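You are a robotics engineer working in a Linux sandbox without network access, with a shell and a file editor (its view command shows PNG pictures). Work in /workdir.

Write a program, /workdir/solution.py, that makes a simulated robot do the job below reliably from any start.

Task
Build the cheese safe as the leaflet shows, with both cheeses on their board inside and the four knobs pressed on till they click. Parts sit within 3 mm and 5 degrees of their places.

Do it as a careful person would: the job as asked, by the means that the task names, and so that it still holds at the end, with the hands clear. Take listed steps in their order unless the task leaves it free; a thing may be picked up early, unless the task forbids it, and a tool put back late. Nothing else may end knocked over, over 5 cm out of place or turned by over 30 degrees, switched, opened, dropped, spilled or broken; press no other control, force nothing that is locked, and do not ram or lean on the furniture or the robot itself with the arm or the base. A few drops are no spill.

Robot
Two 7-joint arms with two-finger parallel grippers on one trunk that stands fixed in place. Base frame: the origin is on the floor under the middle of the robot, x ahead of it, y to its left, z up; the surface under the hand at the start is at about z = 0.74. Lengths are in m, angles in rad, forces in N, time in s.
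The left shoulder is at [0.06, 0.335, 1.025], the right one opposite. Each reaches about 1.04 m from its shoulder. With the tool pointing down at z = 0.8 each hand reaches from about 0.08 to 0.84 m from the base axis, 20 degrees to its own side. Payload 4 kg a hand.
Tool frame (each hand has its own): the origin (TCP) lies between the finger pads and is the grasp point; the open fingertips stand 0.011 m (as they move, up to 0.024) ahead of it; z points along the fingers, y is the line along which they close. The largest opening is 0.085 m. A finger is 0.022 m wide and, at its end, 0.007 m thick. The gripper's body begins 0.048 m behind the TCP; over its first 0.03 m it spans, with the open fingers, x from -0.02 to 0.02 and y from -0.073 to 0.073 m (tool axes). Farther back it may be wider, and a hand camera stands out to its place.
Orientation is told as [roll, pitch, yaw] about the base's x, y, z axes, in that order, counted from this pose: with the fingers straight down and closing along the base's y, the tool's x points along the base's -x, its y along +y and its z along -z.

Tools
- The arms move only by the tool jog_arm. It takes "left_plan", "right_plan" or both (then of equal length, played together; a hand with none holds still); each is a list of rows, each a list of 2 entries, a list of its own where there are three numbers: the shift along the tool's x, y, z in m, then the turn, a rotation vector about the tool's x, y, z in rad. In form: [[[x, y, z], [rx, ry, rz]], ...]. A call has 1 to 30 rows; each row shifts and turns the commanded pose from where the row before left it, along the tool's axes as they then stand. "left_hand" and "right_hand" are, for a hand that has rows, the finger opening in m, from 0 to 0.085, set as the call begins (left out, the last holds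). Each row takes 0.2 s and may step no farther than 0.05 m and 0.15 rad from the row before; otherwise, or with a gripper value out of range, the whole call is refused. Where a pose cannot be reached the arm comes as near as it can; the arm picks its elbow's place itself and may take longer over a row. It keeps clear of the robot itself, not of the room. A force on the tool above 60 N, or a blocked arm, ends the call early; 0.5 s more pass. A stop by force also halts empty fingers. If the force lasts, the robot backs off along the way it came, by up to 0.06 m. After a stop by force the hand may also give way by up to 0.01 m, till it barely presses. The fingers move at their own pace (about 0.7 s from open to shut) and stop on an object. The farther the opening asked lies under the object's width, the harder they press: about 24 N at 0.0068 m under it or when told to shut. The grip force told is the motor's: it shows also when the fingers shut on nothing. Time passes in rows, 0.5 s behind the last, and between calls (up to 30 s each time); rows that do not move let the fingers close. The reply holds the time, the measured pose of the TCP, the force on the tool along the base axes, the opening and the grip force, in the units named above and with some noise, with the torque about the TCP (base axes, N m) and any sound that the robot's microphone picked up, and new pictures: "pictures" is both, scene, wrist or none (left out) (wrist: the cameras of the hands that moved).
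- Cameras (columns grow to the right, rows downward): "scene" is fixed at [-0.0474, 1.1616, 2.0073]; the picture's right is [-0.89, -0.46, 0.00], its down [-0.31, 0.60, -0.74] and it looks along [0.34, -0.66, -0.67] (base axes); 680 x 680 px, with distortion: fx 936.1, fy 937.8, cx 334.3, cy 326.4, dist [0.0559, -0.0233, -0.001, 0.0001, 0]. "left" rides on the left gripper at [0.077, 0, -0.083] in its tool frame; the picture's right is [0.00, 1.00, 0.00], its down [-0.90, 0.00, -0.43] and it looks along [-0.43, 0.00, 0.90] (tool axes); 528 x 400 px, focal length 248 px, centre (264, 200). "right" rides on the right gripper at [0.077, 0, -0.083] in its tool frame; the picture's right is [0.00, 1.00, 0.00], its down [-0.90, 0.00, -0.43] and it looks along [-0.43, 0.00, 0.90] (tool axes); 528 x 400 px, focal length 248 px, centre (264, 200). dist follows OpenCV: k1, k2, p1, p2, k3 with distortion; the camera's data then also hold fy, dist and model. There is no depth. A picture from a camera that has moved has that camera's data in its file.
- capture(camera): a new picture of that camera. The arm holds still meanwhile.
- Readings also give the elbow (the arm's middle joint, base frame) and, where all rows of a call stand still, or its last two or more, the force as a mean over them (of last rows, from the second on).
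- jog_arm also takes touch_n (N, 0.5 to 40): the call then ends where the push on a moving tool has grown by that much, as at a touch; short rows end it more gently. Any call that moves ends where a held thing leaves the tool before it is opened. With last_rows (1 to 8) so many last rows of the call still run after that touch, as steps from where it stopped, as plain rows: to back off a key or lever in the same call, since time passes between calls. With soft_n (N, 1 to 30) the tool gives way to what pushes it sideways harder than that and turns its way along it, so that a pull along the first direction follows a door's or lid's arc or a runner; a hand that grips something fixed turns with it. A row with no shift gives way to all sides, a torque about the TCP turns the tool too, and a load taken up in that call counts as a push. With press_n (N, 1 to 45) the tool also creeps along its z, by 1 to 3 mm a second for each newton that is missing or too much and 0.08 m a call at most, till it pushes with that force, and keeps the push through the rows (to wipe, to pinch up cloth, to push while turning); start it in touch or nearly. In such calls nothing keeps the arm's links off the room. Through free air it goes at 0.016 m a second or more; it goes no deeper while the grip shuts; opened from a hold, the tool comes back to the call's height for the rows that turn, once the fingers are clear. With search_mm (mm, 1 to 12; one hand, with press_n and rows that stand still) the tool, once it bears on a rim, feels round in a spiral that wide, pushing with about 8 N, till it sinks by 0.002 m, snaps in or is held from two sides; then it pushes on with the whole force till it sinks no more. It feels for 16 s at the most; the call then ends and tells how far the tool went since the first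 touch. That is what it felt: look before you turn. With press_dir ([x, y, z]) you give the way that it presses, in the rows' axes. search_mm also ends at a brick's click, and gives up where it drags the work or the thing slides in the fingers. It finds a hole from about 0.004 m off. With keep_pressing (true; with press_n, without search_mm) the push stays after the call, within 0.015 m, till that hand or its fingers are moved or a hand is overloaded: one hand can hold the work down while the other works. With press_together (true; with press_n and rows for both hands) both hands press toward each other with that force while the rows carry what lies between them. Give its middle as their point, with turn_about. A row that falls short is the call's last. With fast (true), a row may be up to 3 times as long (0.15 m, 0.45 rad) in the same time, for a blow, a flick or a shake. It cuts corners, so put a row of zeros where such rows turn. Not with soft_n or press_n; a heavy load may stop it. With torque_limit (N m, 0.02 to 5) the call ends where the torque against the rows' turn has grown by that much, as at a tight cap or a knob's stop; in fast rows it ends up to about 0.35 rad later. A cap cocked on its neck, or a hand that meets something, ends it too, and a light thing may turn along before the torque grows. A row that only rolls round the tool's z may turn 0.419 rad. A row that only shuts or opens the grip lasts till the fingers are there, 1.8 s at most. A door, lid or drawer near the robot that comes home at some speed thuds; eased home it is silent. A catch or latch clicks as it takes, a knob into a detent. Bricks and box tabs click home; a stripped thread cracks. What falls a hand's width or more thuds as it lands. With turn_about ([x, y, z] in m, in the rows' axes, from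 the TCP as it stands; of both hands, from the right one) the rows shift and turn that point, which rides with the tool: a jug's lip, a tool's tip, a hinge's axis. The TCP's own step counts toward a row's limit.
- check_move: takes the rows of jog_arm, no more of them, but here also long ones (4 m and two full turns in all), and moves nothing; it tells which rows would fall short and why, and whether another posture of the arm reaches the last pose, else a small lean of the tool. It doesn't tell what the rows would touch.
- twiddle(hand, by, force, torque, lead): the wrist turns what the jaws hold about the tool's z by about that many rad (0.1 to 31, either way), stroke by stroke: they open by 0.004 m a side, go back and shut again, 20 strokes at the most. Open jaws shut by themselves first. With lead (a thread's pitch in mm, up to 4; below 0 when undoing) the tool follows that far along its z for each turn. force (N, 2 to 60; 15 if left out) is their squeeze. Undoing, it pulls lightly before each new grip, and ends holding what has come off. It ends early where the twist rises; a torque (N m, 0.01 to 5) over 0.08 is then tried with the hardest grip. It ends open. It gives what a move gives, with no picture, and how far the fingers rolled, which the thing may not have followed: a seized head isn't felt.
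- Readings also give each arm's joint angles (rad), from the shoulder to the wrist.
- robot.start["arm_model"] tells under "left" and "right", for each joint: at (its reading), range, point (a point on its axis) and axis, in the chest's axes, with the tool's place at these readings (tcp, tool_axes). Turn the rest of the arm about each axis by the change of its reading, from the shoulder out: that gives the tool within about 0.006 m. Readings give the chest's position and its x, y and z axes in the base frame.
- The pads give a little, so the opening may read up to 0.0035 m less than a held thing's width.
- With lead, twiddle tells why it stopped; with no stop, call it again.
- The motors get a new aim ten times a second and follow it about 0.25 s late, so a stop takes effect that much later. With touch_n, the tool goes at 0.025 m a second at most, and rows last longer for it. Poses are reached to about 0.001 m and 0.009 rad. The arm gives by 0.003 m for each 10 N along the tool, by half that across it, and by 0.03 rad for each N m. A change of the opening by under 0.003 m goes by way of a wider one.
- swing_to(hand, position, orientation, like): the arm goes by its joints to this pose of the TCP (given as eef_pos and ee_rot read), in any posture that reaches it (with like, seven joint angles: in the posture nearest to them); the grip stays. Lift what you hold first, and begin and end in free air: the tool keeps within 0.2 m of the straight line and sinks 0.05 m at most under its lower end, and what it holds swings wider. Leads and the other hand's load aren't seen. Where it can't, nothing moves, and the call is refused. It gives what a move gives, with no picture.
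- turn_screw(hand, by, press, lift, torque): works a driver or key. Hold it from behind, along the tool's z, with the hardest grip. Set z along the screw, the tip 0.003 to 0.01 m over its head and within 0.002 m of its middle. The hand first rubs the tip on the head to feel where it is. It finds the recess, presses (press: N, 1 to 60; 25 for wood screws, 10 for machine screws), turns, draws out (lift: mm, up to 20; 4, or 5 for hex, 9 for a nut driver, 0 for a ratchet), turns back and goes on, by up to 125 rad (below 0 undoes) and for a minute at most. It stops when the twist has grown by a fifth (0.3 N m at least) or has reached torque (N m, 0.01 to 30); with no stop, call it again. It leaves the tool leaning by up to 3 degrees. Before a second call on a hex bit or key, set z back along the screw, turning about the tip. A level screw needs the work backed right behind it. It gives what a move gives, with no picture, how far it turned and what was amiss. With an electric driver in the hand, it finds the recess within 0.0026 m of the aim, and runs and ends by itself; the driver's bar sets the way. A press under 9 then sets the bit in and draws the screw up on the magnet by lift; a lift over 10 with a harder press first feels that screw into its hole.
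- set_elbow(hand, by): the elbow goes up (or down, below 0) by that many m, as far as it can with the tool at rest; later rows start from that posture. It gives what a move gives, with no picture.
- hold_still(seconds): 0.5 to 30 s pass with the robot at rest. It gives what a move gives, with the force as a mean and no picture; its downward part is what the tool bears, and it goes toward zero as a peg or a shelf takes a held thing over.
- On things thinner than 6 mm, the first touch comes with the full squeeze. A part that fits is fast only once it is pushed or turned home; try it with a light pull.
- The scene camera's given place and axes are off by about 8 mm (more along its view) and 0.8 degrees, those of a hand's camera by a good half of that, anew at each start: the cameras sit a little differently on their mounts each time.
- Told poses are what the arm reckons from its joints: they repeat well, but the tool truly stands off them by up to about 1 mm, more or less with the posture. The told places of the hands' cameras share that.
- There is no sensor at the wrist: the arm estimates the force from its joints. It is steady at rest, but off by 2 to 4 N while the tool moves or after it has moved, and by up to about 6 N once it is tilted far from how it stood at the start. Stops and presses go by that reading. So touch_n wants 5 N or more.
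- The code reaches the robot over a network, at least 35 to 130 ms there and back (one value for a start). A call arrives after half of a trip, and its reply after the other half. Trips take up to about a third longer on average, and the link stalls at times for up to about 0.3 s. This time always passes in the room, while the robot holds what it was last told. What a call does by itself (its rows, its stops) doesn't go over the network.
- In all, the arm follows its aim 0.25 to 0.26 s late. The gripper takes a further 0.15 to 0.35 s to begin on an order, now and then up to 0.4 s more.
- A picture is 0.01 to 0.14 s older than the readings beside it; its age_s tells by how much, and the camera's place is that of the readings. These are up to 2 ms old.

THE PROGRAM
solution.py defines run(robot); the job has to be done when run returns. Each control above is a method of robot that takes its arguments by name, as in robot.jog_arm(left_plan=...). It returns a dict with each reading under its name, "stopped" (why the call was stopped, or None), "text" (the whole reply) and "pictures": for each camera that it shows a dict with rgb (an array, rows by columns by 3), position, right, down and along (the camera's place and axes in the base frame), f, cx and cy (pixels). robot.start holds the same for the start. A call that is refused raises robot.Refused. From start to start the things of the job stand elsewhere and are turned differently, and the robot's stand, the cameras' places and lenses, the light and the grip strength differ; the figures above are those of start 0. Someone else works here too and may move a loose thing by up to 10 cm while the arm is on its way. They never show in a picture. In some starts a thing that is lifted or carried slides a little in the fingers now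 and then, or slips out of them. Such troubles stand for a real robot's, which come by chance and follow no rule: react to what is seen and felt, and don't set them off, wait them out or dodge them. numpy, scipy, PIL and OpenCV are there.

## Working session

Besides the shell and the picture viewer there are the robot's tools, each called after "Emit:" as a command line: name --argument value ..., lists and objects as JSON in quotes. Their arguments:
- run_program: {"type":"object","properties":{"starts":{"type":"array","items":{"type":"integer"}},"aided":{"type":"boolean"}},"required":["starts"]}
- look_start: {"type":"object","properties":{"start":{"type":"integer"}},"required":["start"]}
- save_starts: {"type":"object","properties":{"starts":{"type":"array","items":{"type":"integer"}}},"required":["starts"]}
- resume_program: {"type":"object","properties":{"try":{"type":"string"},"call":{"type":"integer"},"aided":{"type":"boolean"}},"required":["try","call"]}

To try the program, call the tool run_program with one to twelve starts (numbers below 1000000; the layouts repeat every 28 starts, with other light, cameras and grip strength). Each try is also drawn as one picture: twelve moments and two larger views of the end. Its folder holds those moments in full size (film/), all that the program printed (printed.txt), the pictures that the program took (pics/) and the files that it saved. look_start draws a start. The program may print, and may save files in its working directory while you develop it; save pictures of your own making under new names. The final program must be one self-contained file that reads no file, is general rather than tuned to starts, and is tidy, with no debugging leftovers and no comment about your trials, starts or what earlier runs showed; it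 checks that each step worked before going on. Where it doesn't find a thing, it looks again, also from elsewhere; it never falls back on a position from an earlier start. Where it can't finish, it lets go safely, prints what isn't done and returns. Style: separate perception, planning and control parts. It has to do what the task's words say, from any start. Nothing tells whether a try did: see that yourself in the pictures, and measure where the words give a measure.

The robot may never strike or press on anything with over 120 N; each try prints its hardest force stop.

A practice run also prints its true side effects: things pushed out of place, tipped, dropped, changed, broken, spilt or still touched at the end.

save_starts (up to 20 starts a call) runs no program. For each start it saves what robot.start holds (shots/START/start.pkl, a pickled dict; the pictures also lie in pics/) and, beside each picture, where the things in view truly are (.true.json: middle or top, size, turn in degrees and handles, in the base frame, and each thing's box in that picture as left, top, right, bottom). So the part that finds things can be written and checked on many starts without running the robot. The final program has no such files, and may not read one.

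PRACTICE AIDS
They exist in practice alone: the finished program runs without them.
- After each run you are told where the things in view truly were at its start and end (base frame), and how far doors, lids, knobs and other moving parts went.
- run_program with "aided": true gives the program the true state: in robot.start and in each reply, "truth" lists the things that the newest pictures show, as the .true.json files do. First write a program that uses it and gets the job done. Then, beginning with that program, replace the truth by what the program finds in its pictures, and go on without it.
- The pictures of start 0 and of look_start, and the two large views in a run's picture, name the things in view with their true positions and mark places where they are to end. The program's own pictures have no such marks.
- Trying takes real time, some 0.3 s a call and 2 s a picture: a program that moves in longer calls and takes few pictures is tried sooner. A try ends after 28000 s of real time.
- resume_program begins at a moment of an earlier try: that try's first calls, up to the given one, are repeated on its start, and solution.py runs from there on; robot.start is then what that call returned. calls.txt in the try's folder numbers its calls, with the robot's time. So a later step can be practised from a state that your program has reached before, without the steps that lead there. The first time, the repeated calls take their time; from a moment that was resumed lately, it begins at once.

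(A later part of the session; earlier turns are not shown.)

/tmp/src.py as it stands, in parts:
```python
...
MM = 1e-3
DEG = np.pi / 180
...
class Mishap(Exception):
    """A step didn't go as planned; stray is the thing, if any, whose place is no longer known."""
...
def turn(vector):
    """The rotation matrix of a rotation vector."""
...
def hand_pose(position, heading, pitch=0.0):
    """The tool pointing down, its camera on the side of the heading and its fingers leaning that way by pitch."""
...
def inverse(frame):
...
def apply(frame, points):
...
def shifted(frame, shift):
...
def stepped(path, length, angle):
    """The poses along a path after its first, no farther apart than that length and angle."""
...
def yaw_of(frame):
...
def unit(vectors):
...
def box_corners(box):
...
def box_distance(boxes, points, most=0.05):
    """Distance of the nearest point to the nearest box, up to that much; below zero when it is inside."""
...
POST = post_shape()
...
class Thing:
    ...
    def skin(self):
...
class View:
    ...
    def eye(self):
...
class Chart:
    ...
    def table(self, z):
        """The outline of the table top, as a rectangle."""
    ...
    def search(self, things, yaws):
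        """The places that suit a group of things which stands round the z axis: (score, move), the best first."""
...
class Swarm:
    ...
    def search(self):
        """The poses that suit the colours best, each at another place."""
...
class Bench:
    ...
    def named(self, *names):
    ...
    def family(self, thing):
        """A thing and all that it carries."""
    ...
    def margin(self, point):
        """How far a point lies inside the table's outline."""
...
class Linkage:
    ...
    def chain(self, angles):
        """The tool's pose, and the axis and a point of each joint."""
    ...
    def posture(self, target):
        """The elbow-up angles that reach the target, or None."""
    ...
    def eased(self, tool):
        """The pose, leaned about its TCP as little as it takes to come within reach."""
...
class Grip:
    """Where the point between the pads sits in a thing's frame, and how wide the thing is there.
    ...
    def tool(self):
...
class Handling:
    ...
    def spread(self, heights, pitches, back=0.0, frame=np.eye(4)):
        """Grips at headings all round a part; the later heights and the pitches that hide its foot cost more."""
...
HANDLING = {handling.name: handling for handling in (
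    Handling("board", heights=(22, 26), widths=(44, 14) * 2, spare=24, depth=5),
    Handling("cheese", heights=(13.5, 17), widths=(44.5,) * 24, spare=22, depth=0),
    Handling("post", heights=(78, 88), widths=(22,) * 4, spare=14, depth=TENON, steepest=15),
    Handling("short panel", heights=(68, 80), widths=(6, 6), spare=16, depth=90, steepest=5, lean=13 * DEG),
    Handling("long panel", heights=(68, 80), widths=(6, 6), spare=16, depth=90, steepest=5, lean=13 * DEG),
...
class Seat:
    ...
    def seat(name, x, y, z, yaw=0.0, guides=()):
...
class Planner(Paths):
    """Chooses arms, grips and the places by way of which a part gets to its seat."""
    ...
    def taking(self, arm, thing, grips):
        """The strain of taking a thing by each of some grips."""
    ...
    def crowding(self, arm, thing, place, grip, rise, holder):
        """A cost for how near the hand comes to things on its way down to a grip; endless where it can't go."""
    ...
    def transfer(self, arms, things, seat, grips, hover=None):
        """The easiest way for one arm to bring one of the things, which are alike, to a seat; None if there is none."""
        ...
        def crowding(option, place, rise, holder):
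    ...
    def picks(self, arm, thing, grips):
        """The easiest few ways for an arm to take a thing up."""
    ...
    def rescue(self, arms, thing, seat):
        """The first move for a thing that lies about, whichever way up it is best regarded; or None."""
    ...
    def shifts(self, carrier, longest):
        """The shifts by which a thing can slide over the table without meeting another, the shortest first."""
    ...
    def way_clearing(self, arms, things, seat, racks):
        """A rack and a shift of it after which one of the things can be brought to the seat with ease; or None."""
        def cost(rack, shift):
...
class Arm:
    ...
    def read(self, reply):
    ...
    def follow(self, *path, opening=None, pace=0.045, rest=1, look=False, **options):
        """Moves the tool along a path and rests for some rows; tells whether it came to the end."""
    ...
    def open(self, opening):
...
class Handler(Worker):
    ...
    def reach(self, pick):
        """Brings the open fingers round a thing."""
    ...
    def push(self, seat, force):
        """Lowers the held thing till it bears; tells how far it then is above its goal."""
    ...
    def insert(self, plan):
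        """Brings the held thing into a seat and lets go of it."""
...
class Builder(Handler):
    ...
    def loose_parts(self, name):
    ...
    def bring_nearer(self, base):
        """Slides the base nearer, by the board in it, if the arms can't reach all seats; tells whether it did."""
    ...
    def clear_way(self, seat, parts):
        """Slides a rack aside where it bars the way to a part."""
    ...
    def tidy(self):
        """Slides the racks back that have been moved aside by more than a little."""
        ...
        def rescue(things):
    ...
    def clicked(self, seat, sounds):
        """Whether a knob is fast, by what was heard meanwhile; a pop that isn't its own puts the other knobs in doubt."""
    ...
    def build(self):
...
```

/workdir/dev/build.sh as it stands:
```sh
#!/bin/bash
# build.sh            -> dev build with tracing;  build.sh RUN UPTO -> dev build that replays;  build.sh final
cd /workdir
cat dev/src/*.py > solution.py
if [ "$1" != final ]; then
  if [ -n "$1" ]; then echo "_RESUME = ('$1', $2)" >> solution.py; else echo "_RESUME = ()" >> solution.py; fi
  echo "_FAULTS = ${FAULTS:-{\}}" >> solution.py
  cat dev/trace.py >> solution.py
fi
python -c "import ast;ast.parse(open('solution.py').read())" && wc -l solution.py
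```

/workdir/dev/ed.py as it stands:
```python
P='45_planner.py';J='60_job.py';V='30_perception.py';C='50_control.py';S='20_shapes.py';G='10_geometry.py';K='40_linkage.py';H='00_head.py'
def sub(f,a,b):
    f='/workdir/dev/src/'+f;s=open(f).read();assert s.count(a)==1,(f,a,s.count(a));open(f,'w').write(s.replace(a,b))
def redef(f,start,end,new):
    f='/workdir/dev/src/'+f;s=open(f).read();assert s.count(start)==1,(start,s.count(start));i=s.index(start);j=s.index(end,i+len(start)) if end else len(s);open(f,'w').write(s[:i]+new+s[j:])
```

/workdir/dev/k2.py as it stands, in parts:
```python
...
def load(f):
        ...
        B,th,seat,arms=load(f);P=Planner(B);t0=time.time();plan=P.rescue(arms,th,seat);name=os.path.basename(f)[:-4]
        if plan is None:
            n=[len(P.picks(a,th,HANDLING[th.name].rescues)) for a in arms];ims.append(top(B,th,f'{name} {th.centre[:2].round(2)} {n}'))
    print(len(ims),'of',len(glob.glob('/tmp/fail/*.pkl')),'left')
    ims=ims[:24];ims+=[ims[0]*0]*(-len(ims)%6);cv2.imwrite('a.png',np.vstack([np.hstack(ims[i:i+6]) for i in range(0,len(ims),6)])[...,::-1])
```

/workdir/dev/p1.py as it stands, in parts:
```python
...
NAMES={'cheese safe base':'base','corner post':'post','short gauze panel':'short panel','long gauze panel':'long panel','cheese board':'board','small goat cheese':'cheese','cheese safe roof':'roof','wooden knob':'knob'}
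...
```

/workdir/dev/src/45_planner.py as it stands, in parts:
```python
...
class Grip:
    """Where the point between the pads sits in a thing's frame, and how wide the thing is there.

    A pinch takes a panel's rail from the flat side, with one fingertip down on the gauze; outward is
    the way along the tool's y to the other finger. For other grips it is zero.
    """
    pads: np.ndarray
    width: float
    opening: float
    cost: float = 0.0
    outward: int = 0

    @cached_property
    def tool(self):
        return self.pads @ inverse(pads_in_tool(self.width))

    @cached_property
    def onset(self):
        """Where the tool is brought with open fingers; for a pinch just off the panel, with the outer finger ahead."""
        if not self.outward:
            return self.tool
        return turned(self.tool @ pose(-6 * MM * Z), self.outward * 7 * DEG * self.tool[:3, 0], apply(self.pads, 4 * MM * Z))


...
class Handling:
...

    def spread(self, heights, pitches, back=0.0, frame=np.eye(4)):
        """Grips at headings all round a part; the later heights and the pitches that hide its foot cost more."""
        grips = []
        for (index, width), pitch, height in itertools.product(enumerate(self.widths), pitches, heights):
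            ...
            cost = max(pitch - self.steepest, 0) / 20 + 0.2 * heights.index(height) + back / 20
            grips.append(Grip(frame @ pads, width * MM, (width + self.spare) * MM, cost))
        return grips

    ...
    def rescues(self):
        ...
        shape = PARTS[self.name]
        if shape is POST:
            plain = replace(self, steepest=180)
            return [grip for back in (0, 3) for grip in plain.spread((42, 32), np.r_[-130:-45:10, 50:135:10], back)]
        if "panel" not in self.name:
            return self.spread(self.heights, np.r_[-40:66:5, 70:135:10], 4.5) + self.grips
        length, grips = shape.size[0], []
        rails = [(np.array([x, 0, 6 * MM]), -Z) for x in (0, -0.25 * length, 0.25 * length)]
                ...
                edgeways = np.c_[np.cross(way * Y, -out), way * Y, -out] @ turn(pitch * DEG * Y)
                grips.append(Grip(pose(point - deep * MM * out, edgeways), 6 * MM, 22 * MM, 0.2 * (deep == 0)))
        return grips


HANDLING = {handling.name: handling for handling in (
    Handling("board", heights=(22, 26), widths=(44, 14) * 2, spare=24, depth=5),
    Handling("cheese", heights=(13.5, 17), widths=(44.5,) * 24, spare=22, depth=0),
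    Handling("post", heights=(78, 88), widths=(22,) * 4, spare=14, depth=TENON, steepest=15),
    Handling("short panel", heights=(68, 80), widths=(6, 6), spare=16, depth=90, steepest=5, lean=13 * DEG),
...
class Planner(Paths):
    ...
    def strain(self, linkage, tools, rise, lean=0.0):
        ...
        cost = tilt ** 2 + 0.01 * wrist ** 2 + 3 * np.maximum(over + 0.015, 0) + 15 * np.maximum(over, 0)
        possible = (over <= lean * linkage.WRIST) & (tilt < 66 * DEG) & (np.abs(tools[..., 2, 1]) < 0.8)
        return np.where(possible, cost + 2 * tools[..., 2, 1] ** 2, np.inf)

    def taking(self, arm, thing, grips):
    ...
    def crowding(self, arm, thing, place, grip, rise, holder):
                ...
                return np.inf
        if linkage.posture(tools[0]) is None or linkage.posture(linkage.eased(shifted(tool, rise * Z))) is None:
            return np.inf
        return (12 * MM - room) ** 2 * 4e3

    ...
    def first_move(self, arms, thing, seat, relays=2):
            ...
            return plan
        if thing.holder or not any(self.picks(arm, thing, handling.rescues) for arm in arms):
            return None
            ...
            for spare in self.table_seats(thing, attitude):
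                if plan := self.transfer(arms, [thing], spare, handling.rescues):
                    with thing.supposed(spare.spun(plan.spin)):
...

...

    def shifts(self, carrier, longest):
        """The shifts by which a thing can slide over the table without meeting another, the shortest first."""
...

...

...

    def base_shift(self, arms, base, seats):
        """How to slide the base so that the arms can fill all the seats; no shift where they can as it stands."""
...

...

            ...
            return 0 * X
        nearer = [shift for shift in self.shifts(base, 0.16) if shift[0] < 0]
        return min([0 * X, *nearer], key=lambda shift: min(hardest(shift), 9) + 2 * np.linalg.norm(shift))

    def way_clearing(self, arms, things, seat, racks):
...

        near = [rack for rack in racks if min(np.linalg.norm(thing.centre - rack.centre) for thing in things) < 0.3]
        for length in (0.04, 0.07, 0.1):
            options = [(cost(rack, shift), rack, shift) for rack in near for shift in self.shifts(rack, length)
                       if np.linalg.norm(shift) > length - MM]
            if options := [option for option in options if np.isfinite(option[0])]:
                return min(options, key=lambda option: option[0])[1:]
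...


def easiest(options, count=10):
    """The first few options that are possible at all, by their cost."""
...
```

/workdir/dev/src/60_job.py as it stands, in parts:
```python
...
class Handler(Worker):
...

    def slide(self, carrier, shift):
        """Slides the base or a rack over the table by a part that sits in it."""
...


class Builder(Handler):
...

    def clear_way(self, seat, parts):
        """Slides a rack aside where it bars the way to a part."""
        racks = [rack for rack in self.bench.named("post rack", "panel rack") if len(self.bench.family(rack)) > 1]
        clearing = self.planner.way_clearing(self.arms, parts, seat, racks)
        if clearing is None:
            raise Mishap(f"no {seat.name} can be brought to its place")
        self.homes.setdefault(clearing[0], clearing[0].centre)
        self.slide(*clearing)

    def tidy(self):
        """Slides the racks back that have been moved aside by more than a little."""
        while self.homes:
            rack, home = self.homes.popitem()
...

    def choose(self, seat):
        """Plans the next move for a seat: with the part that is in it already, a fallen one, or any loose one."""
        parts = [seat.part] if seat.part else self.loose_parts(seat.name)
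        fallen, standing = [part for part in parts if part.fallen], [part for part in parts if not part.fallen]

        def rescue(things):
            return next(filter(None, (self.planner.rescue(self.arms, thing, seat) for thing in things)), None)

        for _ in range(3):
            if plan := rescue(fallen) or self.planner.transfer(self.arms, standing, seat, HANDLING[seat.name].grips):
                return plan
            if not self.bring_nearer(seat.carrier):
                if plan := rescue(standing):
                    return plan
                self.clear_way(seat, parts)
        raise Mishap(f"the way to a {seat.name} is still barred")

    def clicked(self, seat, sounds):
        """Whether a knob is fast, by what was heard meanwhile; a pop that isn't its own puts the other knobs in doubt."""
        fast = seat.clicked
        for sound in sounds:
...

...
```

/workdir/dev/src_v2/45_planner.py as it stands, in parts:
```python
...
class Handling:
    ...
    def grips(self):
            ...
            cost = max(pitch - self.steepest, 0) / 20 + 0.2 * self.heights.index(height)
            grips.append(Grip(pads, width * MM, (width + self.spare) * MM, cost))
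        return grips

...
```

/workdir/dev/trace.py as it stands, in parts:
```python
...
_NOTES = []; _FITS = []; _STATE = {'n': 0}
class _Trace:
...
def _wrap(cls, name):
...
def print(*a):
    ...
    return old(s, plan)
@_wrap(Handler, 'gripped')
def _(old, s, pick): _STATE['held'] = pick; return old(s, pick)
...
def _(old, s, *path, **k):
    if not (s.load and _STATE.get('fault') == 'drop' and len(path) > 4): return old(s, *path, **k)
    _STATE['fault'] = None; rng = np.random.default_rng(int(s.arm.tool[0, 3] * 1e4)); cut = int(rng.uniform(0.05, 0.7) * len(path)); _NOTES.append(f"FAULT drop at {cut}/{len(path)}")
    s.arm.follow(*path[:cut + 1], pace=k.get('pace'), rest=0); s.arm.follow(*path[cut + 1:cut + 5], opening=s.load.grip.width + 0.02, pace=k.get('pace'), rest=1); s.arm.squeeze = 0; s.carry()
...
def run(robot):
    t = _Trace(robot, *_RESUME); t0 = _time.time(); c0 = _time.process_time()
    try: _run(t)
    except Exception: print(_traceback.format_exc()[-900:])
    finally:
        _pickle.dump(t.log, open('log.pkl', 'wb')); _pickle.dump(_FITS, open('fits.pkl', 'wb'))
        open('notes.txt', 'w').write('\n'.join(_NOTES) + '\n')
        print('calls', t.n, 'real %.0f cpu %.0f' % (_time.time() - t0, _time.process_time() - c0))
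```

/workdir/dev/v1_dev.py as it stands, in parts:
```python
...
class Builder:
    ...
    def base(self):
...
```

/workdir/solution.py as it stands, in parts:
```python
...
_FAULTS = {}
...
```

```bash
cd /workdir/dev; cat > e1.py <<'EOF'
from ed import *
sub(P,'''        if shape is POST:
            plain = replace(self, steepest=180)
            return [grip for back in (0, 3) for grip in plain.spread((42, 32), np.r_[-130:-45:10, 50:135:10], back)]
        if "panel" not in self.name:
            return self.spread(self.heights, np.r_[-40:66:5, 70:135:10], 4.5) + self.grips
''','''        if shape is POST:
            return self.crosswise(42, 32)
        if "panel" not in self.name:
            return replace(self, spare=13).spread(self.heights, np.r_[-40:66:5, 70:135:10], 4.5) + self.grips
''')
sub(P,'''    @cached_property
    def grips(self):
''','''    def crosswise(self, *heights):
        """Grips from the side, as for a part that lies flat."""
        plain, pitches = replace(self, steepest=180, spare=10), np.r_[-130:-45:10, 50:135:10]
        return [grip for back in (0, 3) for grip in plain.spread(heights, pitches, back)]

    @cached_property
    def grips(self):
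''')
sub(P,'''edgeways), 6 * MM, 22 * MM, 0.2 * (deep == 0)))
        return grips
''','''edgeways), 6 * MM, 22 * MM, 0.2 * (deep == 0)))
        return grips

    @cached_property
    def relays(self):
        """The grips by which it is moved to a better place on the table."""
        return self.crosswise(60, 45, 75, 28, 94) if self.name == "post" else self.rescues
''')
sub(P,"def spread(self, heights, pitches, back=0.0, frame=np.eye(4)):","def spread(self, heights, pitches, back=0.0):")
sub(P,"Grip(frame @ pads, width","Grip(pads, width")
sub(P,"not any(self.picks(arm, thing, handling.rescues) for arm in arms)","not any(self.picks(arm, thing, handling.relays) for arm in arms)")
sub(P,"self.transfer(arms, [thing], spare, handling.rescues)","self.transfer(arms, [thing], spare, handling.relays)")
sub(P,'''        possible = (over <= lean * linkage.WRIST) & (tilt < 66 * DEG) & (np.abs(tools[..., 2, 1]) < 0.8)
        return np.where(possible, cost + 2 * tools[..., 2, 1] ** 2, np.inf)
''','''        cramped = (np.linalg.norm(stretch, axis=-1) < 0.33) | (np.linalg.norm((stretch + linkage.shoulder)[..., :2], axis=-1) < 0.29)
        possible = (over <= lean * linkage.WRIST) & (tilt < 66 * DEG) & (np.abs(tools[..., 2, 1]) < 0.8) & ~cramped
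        return np.where(possible, cost + 2 * tools[..., 2, 1] ** 2, np.inf)
''')
sub(P,'''        if linkage.posture(tools[0]) is None or linkage.posture(linkage.eased(shifted(tool, rise * Z))) is None:
            return np.inf
''','''        rises = 0, rise, self.bench.height + 0.25 - tool[2, 3]
        if any(linkage.posture(linkage.eased(shifted(tool, up * Z))) is None for up in rises):
            return np.inf
''')
sub(P,"    def base_shift(self",'''    def poke(self, arms, thing):
        """How shut fingers can push a thing that no grip reaches into the open: their pick and the shift; or None."""
        points, floor = self.points(thing), thing.skin[:, 2].min()

        def awkwardness(shift):
            spot = (thing.centre + shift)[:2]
            room = np.min(np.linalg.norm(points[:, :2] - spot, axis=1) - 0.4 * (points[:, 2] - floor))
            return np.linalg.norm(spot - (0.55, 0)) - 8 * min(room - thing.shape.radii[0], 0.03) - self.bench.margin(spot) / 4

        for shift in sorted((shift for shift in self.shifts(thing, 0.1) if np.linalg.norm(shift) > 0.025), key=awkwardness)[:40]:
            behind = thing.centre * (X + Y) + unit(shift) * (np.min((thing.skin - thing.centre) @ unit(shift)) - 18 * MM)
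            grips = []
            for heading, pitch in itertools.product(np.arange(0, 360, 15) * DEG, np.arange(-45, 50, 15) * DEG):
                height = floor + (4 + 10 * np.cos(pitch) + 11 * abs(np.sin(pitch))) * MM
                grips.append(Grip(inverse(thing.pose) @ hand_pose(behind + height * Z, heading, pitch), 0, 2 * MM))
            for pick in sorted((pick for arm in arms for pick in self.picks(arm, thing, grips)), key=lambda pick: pick.cost):
                places = stepped([thing.pose, shifted(thing.pose, shift + 10 * MM * unit(shift))], 0.02, 1)
                if all(np.isfinite(self.crowding(pick.arm, thing, place, pick.grip, 0, None)) for place in places):
                    return pick, shift
        return None

    def base_shift(self''')
sub(J,"    def slide(self, carrier, shift):",'''    def poke(self, pick, shift):
        """Pushes a thing over the table with shut fingers, and finds it again."""
        self.reach(pick)
        start = self.arm.tool
        self.arm.follow(shifted(self.arm.aim, shift + 10 * MM * unit(shift)), touch_n=7)
        pick.thing.pose = shifted(pick.thing.pose, (self.arm.tool - start)[:3, 3] - 10 * MM * unit(shift))
        self.arm.follow(shifted(self.arm.aim, -3 * MM * unit(shift)), self.arm.linkage.eased(shifted(self.arm.aim, 0.07 * Z)))
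        self.search(pick.thing)

    def slide(self, carrier, shift):''')
redef(J,"    def clear_way(self, seat, parts):","    def tidy(",'''    def clear_way(self, seat, parts):
        """Slides a rack aside where it bars the way to a part, or else pushes the part into the open."""
        racks = [rack for rack in self.bench.named("post rack", "panel rack") if len(self.bench.family(rack)) > 1]
        if clearing := self.planner.way_clearing(self.arms, parts, seat, racks):
            self.homes.setdefault(clearing[0], clearing[0].centre)
            self.slide(*clearing)
        elif poke := first(self.planner.poke(self.arms, part) for part in parts if not part.holder):
            self.poke(*poke)
        else:
            raise Mishap(f"no {seat.name} can be brought to its place")

''')
redef(J,"        parts = [seat.part] if seat.part else","    def clicked(",'''        def rescue(things):
            return first(self.planner.rescue(self.arms, thing, seat) for thing in things)

        for _ in range(4):
            parts = [seat.part] if seat.part else self.loose_parts(seat.name)
            fallen, standing = [part for part in parts if part.fallen], [part for part in parts if not part.fallen]
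            if plan := rescue(fallen) or self.planner.transfer(self.arms, standing, seat, HANDLING[seat.name].grips):
                return plan
            if not self.bring_nearer(seat.carrier):
                if plan := rescue(standing):
                    return plan
                self.clear_way(seat, parts)
        raise Mishap(f"the way to a {seat.name} is still barred")

''')
sub(P,"def easiest(options, count=10):",'''def first(results):
    """The first result that is something, or None."""
    return next(filter(None, results), None)


def easiest(options, count=10):''')
EOF
python e1.py; python - <<'EOF'
s=open('/workdir/dev/k2.py').read()
s=s.replace("        if plan is None:\n","        poke=None if plan else P.poke(arms,th)\n        print(name,th.name,plan and f'{plan.cost:.1f}',poke and (poke[1].round(2),round(poke[0].cost,1)),f'{time.time()-t0:.0f}s',end=' | ',flush=True)\n        if not (plan or poke):\n")
s=s.replace("    ims=ims[:24]","    if not ims: sys.exit()\n    ims=ims[:24]")
open('/workdir/dev/k2.py','w').write(s)
EOF
export OMP_NUM_THREADS=1; (timeout 560 python k2.py > /tmp/a.txt 2>&1 & timeout 560 python p1.py $(seq 0 27) > /tmp/b.txt 2>&1; wait); cat /tmp/a.txt; grep -c . /tmp/b.txt;  grep "NONE\|!\|rack" /tmp/b.txt
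```

```text
0_100_3 post None (array([0.1, 0. , 0. ]), np.float64(0.2)) 1s | 10_110_12 knob 1.6 None 2s | 10_110_13 knob None None 36s | 10_110_15 knob None (array([-0.05,  0.05,  0.  ]), np.float64(0.7)) 22s | 11_111_3 post 1.0 None 2s | 11_111_4 post None None 11s | 11_111_6 post 0.8 None 2s | 12_112_12 knob None (array([-0.07,  0.07,  0.  ]), np.float64(0.4)) 7s | 13_113_12 knob None None 34s | 13_113_14 knob None None 34s | 13_113_6 post 0.5 None 0s | 1_101_15 knob None (array([0. , 0.1, 0. ]), np.float64(0.5)) 3s | 1_101_4 post 0.6 None 1s | 1_101_5 post 0.2 None 1s | 2_102_12 knob None None 28s | 2_102_6 post None (array([-0.08,  0.  ,  0.  ]), np.float64(0.0)) 4s | 3_103_12 knob None (array([-0.03,  0.05,  0.  ]), np.float64(0.6)) 2s | 3_103_15 knob None (array([0.09, 0.05, 0.  ]), np.float64(0.9)) 24s | 3_103_4 post None (array([ 0.01, -0.04,  0.  ]), np.float64(0.0)) 2s | 4_104_12 knob 1.7 None 3s | 4_104_14 knob None None 46s | 4_104_3 post None (array([-0.  , -0.06,  0.  ]), np.float64(0.0)) 1s | 6_106_13 knob None None 36s | 6_106_14 knob None (array([-0.09, -0.05,  0.  ]), np.float64(0.1)) 0s | 6_106_2 cheese None (array([0.03, 0.1 , 0.  ]), np.float64(0.1)) 4s | 7_107_12 knob 1.0 None 2s | 7_107_6 post 0.6 None 1s | 7_107_9 long panel None (array([ 0.02, -0.02,  0.  ]), np.float64(0.0)) 1s | 8_108_13 knob None None 24s | 8_108_15 knob None (array([-0.09,  0.05,  0.  ]), np.float64(0.8)) 10s | 8_108_2 cheese None None 12s | 8_108_3 post None (array([0.06, 0.03, 0.  ]), np.float64(0.1)) 2s | 8_108_4 post 0.4 None 3s | 9_109_14 knob 0.8 None 4s | 9_109_15 knob None None 39s | 10 of 35 left
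28
19 br0 cr0 [panel rack [-39.  10.   0.]] cr25s(0.9) pr0 pr0 pr0 pr0 sr0w8 sr0w8 lr0w7 lr0w6 rl5 kr5 kl0 kl10 kl0 17s
```

```bash
cd /workdir/dev; cat > e1.py <<'EOF'
from ed import *
sub(P,'''        for shift in sorted((shift for shift in self.shifts(thing, 0.1) if np.linalg.norm(shift) > 0.025), key=awkwardness)[:40]:
''','''        shifts = sorted((shift for shift in self.shifts(thing, 0.13) if np.linalg.norm(shift) > 0.025), key=awkwardness)
        for index, shift in enumerate(shifts):
            if sum(unit(shift) @ unit(other) > 0.999 for other in shifts[:index]) > 1:
                continue
''')
sub(P,"np.arange(-45, 50, 15) * DEG):\n                height","np.arange(-54, 55, 18) * DEG):\n                height")
EOF
python e1.py; export OMP_NUM_THREADS=1; timeout 580 python k2.py | sed 's/array//g;s/np.float64//g'
```

```text
0_100_3 post None None 2s | 10_110_12 knob 1.6 None 1s | 10_110_13 knob None (([-0.05,  0.03,  0.  ]), (0.5)) 15s | 10_110_15 knob None None 19s | 11_111_3 post 1.0 None 2s | 11_111_4 post None None 2s | 11_111_6 post 0.8 None 2s | 12_112_12 knob None (([-0.03,  0.06,  0.  ]), (1.3)) 1s | 13_113_12 knob None (([-0.08,  0.08,  0.  ]), (1.1)) 18s | 13_113_14 knob None None 17s | 13_113_6 post 0.5 None 0s | 1_101_15 knob None (([0.  , 0.12, 0.  ]), (1.0)) 2s | 1_101_4 post 0.6 None 1s | 1_101_5 post 0.2 None 1s | 2_102_12 knob None None 17s | 2_102_6 post None (([-0.08,  0.  ,  0.  ]), (0.0)) 2s | 3_103_12 knob None (([-0.03,  0.05,  0.  ]), (1.2)) 1s | 3_103_15 knob None (([0.11, 0.06, 0.  ]), (0.8)) 5s | 3_103_4 post None (([ 0.01, -0.04,  0.  ]), (0.0)) 1s | 4_104_12 knob 1.7 None 2s | 4_104_14 knob None (([0.03, 0.  , 0.  ]), (0.6)) 20s | 4_104_3 post None (([0.  , 0.13, 0.  ]), (0.2)) 1s | 6_106_13 knob None None 20s | 6_106_14 knob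 None (([-0.11, -0.07,  0.  ]), (0.1)) 0s | 6_106_2 cheese None (([0.  , 0.13, 0.  ]), (0.0)) 1s | 7_107_12 knob 1.0 None 2s | 7_107_6 post 0.6 None 1s | 7_107_9 long panel None (([ 0.02, -0.02,  0.  ]), (0.0)) 1s | 8_108_13 knob None (([0.  , 0.06, 0.  ]), (1.2)) 11s | 8_108_15 knob None (([-0.11,  0.06,  0.  ]), (1.2)) 1s | 8_108_2 cheese None (([0.  , 0.05, 0.  ]), (0.3)) 5s | 8_108_3 post None (([0.06, 0.03, 0.  ]), (0.1)) 1s | 8_108_4 post 0.4 None 3s | 9_109_14 knob 0.8 None 4s | 9_109_15 knob None (([-0.03,  0.12,  0.  ]), (0.6)) 12s | 6 of 35 left
```

```bash
cd /workdir/dev; cat > /tmp/t.py <<'EOF'
import sys; sys.path.insert(0,'/workdir/dev')
from k2 import *
np.set_printoptions(precision=3,suppress=True,linewidth=200)
for n in ('13_113_14','2_102_12','6_106_13','10_110_15'):
    B,th,seat,arms=load(f'/tmp/fail/{n}.pkl');P=Planner(B);base=B.named('base')[0]
    print(n,th.centre,apply(inverse(base.pose),th.centre),base.centre,yaw_of(base.pose)/DEG)
    sh=[s for s in P.shifts(th,.13)];print(sorted({round(np.degrees(np.arctan2(s[1],s[0]))) for s in sh if np.linalg.norm(s)>.025}))
    old=P.picks;P.picks=lambda a,t,g:(r:=old(a,t,g),print(a.side[0],np.isfinite(P.taking(a,t,g)).sum(),len(r),end=' | '))[0]
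    P.poke(arms,th);print()
EOF
OMP_NUM_THREADS=1 python /tmp/t.py | cut -c1-700
```

```text
13_113_14 [ 0.555 -0.025  0.751] [ 0.075 -0.094  0.011] [ 0.546 -0.145  0.754] 137.0
[-30, -15, 0, 15, 30, 45, 60, 75, 90, 105, 120, 135]
l 128 0 | r 134 0 | l 128 0 | r 134 0 | l 128 0 | r 134 0 | l 128 0 | r 134 0 | l 128 0 | r 134 0 | l 128 0 | r 136 0 | l 128 0 | r 134 0 | l 128 0 | r 136 0 | l 122 0 | r 134 0 | l 130 0 | r 134 0 | l 130 0 | r 134 0 | l 122 0 | r 134 0 | l 118 0 | r 138 0 | l 130 0 | r 134 0 | l 118 0 | r 138 0 | l 130 0 | r 134 0 | l 112 0 | r 134 0 | l 112 0 | r 134 0 | l 114 0 | r 136 0 | l 114 0 | r 136 0 | l 130 0 | r 132 0 | l 130 0 | r 132 0 | l 132 0 | r 132 0 | l 132 0 | r 132 0 | 
2_102_12 [ 0.73  -0.164  0.753] [-0.12   0.029  0.013] [ 0.612 -0.201  0.754] -149.0
[-60, -45, -30, -15, 0, 15, 30, 45, 60, 75, 90, 105, 120]
l 28 0 | r 104 0 | l 28 0 | r 104 0 | l 28 0 | r 106 0 | l 28 0 | r 106 0 | l 28 0 | r 108 0 | l 28 0 | r 108 0 | l 26 0 | r 104 0 | l 30 0 | r 110 0 | l 30 0 | r 110 0 | l 36 0 | r 110 0 | l 36 0 | r 110 0 | l 26 0 | r 104 0 | l 40 0 | r 110 0 | l 40 0 | r 110 0 | l 40 0 | r 110 0 | l 40 0 | r 110 0 | l 40 0 | r 106 0 | l 40 0 | r 106 0 | l 40 0 | r 104 0 | l 24 0 | r 98 0 | l 40 0 | r 104 0 | l 40 0 | r 102 0 | l 24 0 | r 98 0 | l 40 0 | r 102 0 | l 24 0 | r 96 0 | l 24 0 | r 96 0 | 
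6_106_13 [ 0.689 -0.19   0.753] [-0.031 -0.111  0.013] [ 0.582 -0.146  0.754] 83.0
[-105, -90, -75, -60, -45, -30, -15, 0, 15, 30, 45, 60, 75, 90]
l 36 0 | r 130 0 | l 36 0 | r 130 0 | l 40 0 | r 130 0 | l 40 0 | r 130 0 | l 42 0 | r 128 0 | l 42 0 | r 128 0 | l 44 0 | r 128 0 | l 44 0 | r 128 0 | l 46 0 | r 128 0 | l 46 0 | r 122 0 | l 46 0 | r 128 0 | l 30 0 | r 124 1 | l 46 0 | r 122 0 | l 30 0 | r 124 1 | l 46 0 | r 122 0 | l 46 0 | r 122 0 | l 44 0 | r 118 0 | l 44 0 | r 118 0 | l 28 0 | r 120 2 | l 28 0 | r 120 2 | l 44 0 | r 118 0 | l 44 0 | r 118 0 | l 42 0 | r 110 0 | l 42 0 | r 110 0 | l 26 0 | r 116 1 | l 40 0 | r 110 0 | 
10_110_15 [ 0.437 -0.185  0.751] [0.104 0.094 0.011] [ 0.574 -0.156  0.754] 150.0
[-165, -150, -135, -120, -105, -90, -75, -60, -45, 120, 135, 150, 165, 180]
l 98 10 | r 132 7 | l 98 10 | r 132 7 | l 98 7 | r 132 6 | l 116 10 | r 126 8 | l 116 7 | r 132 2 | l 118 0 | r 140 0 | l 104 0 | r 140 0 | l 116 7 | r 132 2 | l 116 10 | r 126 8 | l 110 0 | r 140 0 | l 120 0 | r 138 0 | l 120 0 | r 138 0 | l 118 0 | r 140 0 | l 110 0 | r 140 0 | l 100 0 | r 140 0 | l 98 7 | r 132 6 | l 104 0 | r 140 0 | l 104 0 | r 140 0 | l 114 10 | r 122 6 | l 100 0 | r 140 0 | l 100 0 | r 140 0 | l 114 10 | r 122 6 | l 104 0 | r 140 0 | l 100 0 | r 140 0 | l 100 0 | r 140 0 | l 100 0 | r 140 0 | l 112 10 | r 118 4 | l 112 10 | r 118 4 | 
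```

View /workdir/dev/a.png

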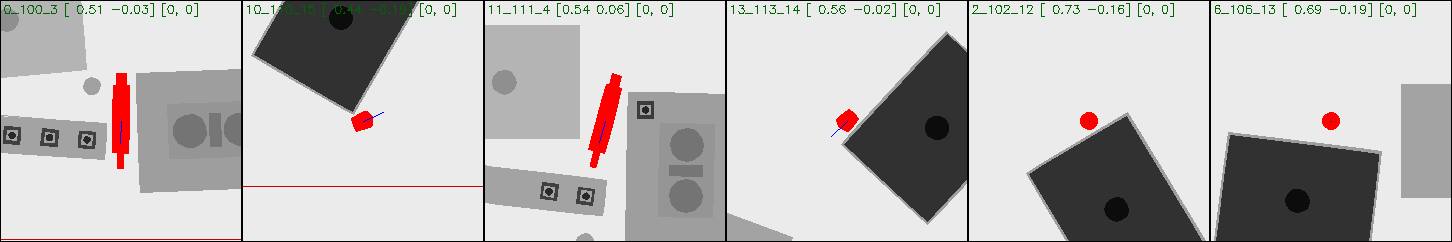

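```bash
cd /workdir/dev; cat > e1.py <<'EOF'
from ed import *
redef(P,"    def shifts(self, carrier, longest):","    def base_shift(self",'''    def runs(self, carrier, longest):
        """For each way in which a thing can slide over the table without meeting another, its shifts by 1, 2, ... cm."""
        points = self.points(*self.bench.family(carrier))

        def leeway(shift):
            place = shifted(carrier.pose, shift)
            corners = apply(place, box_corners(carrier.shape.boxes[0]))
            return min(box_distance(carrier.shape.boxes, apply(inverse(place), points)), *map(self.bench.margin, corners))

        least, lengths = min(12 * MM, leeway(0 * X) - MM), np.arange(0.01, longest + MM, 0.01)
        runs = [np.outer(lengths, turn(angle * DEG * Z) @ X) for angle in range(0, 360, 15)]
        return list(filter(None, (list(itertools.takewhile(lambda shift: leeway(shift) > least, run)) for run in runs)))

    def poke(self, arms, thing):
        """How shut fingers can push a thing that no grip reaches into the open: their pick and the shift; or None."""
        points, floor = self.points(thing), thing.skin[:, 2].min()

        def awkwardness(shift):
            spot = (thing.centre + shift)[:2]
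            room = np.min(np.linalg.norm(points[:, :2] - spot, axis=1) - 0.4 * (points[:, 2] - floor))
            return np.linalg.norm(spot - (0.55, 0)) - 8 * min(room - thing.shape.radii[0], 0.03) - self.bench.margin(spot) / 4

        def pushes(run):
            way, grips = unit(run[0]), []
            behind = thing.centre * (X + Y) + way * (np.min((thing.skin - thing.centre) @ way) - 18 * MM)
            for heading, pitch in itertools.product(np.arange(0, 360, 15) * DEG, np.arange(-54, 55, 18) * DEG):
                height = floor + (4 + 10 * np.cos(pitch) + 11 * abs(np.sin(pitch))) * MM
                grips.append(Grip(inverse(thing.pose) @ hand_pose(behind + height * Z, heading, pitch), 0, 2 * MM))
            for pick in itertools.chain(*(self.picks(arm, thing, grips) for arm in arms)):
                for shift in run[1:]:
                    if np.isinf(self.crowding(pick.arm, thing, shifted(thing.pose, shift + 10 * MM * way), pick.grip, 0, None)):
                        break
                    yield awkwardness(shift) + 0.03 * pick.cost, pick, shift

        best = awkwardness(0 * X), None, None
        for least, run in sorted(((min(map(awkwardness, run)), run) for run in self.runs(thing, 0.12)), key=lambda item: item[0]):
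            if least < best[0] - 0.03:
                best = min([best, *pushes(run)], key=lambda push: push[0])
        return best[1] and best[1:]

''')
sub(P,"nearer = [shift for shift in self.shifts(base, 0.16) if shift[0] < 0]","nearer = [shift for run in self.runs(base, 0.16) for shift in run if shift[0] < 0]")
sub(P,'''        for length in (0.04, 0.07, 0.1):
            options = [(cost(rack, shift), rack, shift) for rack in near for shift in self.shifts(rack, length)
                       if np.linalg.norm(shift) > length - MM]
''','''        for steps in (4, 7, 10):
            options = [(cost(rack, run[-1]), rack, run[-1]) for rack in near for run in self.runs(rack, steps / 100)
                       if len(run) == steps]
''')
EOF
python e1.py; export OMP_NUM_THREADS=1; ALL="cheese,post,short panel,long panel,knob"; (timeout 580 python k2.py | sed 's/array//g;s/np.float64//g' > /tmp/a.txt 2>&1 & timeout 570 python k1.py "$ALL" 2 15 17 19 24 26 > /tmp/b.txt 2>&1; wait); cat /tmp/a.txt /tmp/b.txt | cut -c1-1800
```

```text
0_100_3 post None (([0.04, 0.  , 0.  ]), (0.2)) 1s | 10_110_12 knob 1.6 None 1s | 10_110_13 knob None (([-0.05,  0.03,  0.  ]), (0.5)) 9s | 10_110_15 knob None (([-0.01,  0.02,  0.  ]), (0.5)) 10s | 11_111_3 post 1.0 None 2s | 11_111_4 post None None 3s | 11_111_6 post 0.8 None 2s | 12_112_12 knob None (([-0.03,  0.06,  0.  ]), (1.3)) 1s | 13_113_12 knob None (([-0.08,  0.08,  0.  ]), (1.1)) 10s | 13_113_14 knob None None 9s | 13_113_6 post 0.5 None 0s | 1_101_15 knob None (([-0.03, -0.12,  0.  ]), (1.3)) 8s | 1_101_4 post 0.6 None 1s | 1_101_5 post 0.2 None 1s | 2_102_12 knob None None 12s | 2_102_6 post None (([-0.08,  0.  ,  0.  ]), (0.0)) 3s | 3_103_12 knob None (([-0.03,  0.05,  0.  ]), (1.2)) 2s | 3_103_15 knob None (([0.1 , 0.06, 0.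  ]), (0.8)) 4s | 3_103_4 post None None 3s | 4_104_12 knob 1.7 None 3s | 4_104_14 knob None None 11s | 4_104_3 post None (([-0.  , -0.06,  0.  ]), (0.0)) 1s | 6_106_13 knob None None 13s | 6_106_14 knob None (([-0.1 , -0.06,  0.  ]), (0.1)) 1s | 6_106_2 cheese None (([0.03, 0.12, 0.  ]), (0.1)) 1s | 7_107_12 knob 1.0 None 2s | 7_107_6 post 0.6 None 1s | 7_107_9 long panel None None 1s | 8_108_13 knob None (([0.  , 0.06, 0.  ]), (1.2)) 6s | 8_108_15 knob None (([-0.1 ,  0.06,  0.  ]), (1.2)) 1s | 8_108_2 cheese None (([0.  , 0.05, 0.  ]), (0.3)) 3s | 8_108_3 post None (([0.06, 0.03, 0.  ]), (0.1)) 3s | 8_108_4 post 0.4 None 3s | 9_109_14 knob 0.8 None 4s | 9_109_15 knob None (([-0.03,  0.12,  0.  ]), (0.6)) 8s | 7 of 38 left
15 215 knob [ 0.55 -0.04] yaw -10 t83 FAIL ['no knob can be brought to its place'] [] 12s
17 217 cheese [ 0.64 -0.31] yaw -1 t90 FAIL ['no cheese can be brought to its place'] [] 12s
17 217 post [ 0.51 -0.25] yaw 102 t90 OK ['+'] ['SHORT'] 10s
17 217 knob [ 0.77 -0.13] yaw 163 t83 FAIL ['no knob can be brought to its place'] [] 9s
24 224 post [ 0.73 -0.09] yaw 110 t90 OK ['the post needs a closer look', '+'] ['SHORT'] 2s
24 224 post [ 0.5  -0.09] yaw -15 t90 OK ['+'] ['SHORT'] 1s
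24 224 post [ 0.53 -0.1 ] yaw -170 t90 FAIL ['no post can be brought to its place'] [] 12s
26 226 cheese [ 0.63 -0.26] yaw -139 t90 OK ['+', '+'] ['HIT jog short panel'] 13s
26 226 short panel [ 0.8 -0.2] yaw -162 t90 FAIL ['no short panel can be brought to its place'] [] 23s
cheese 9 / 10 steps [0 4 5]
post 19 / 20 steps [ 0 14  5]
short panel 9 / 10 steps [0 8 1]
long panel 10 / 10 steps [ 0 10]
knob 18 / 20 steps [ 0  4 11  3]
```

```bash
cd /workdir/dev; cat > e1.py <<'EOF'
from ed import *
sub(P,"best = awkwardness(0 * X), None, None","best = np.inf, None, None")
EOF
python e1.py; python - <<'EOF'
s=open('/workdir/dev/trace.py').read()
s=s.replace("    t = _Trace(robot, *_RESUME);","""    t = _Trace(robot, *_RESUME)
    if 'random' in _FAULTS:
        rng = np.random.default_rng(int(t.start['pictures']['left']['rgb'].sum())); drops, slides = _FAULTS['random']
        keys = ['board 1', 'cheese 1', 'cheese 2', 'post 1', 'post 2', 'post 3', 'post 4', 'short panel 1', 'short panel 2', 'long panel 1', 'long panel 2', 'roof 1', 'knob 1', 'knob 2', 'knob 3', 'knob 4']
        for i, k in enumerate(rng.permutation(keys)[:drops + slides]): _FAULTS[str(k)] = 'drop' if i < drops else 'slide'
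        _NOTES.append(f'FAULTS {_FAULTS}')
    _STATE['t'] = t;""")
s=s.replace("@_wrap(Handler, 'gripped')","""@_wrap(Handler, 'poke')
def _(old, s, pick, shift): _NOTES.append(f"VIA poke {pick.thing.name} {pick.arm.side} {shift.round(3)}"); return old(s, pick, shift)
@_wrap(Handler, 'slide')
def _(old, s, carrier, shift): _NOTES.append(f"VIA slide {carrier.name} {shift.round(3)}"); return old(s, carrier, shift)
@_wrap(Handler, 'gripped')""")
s=s.replace("cut = int(rng.uniform(0.05, 0.7) * len(path))","cut = int(rng.uniform(0.05, 0.9) * len(path))")
open('/workdir/dev/trace.py','w').write(s)
EOF
cp -r src src_v4; FAULTS='{"random":[3,1]}' ./build.sh
```

```text
2481 solution.py
```

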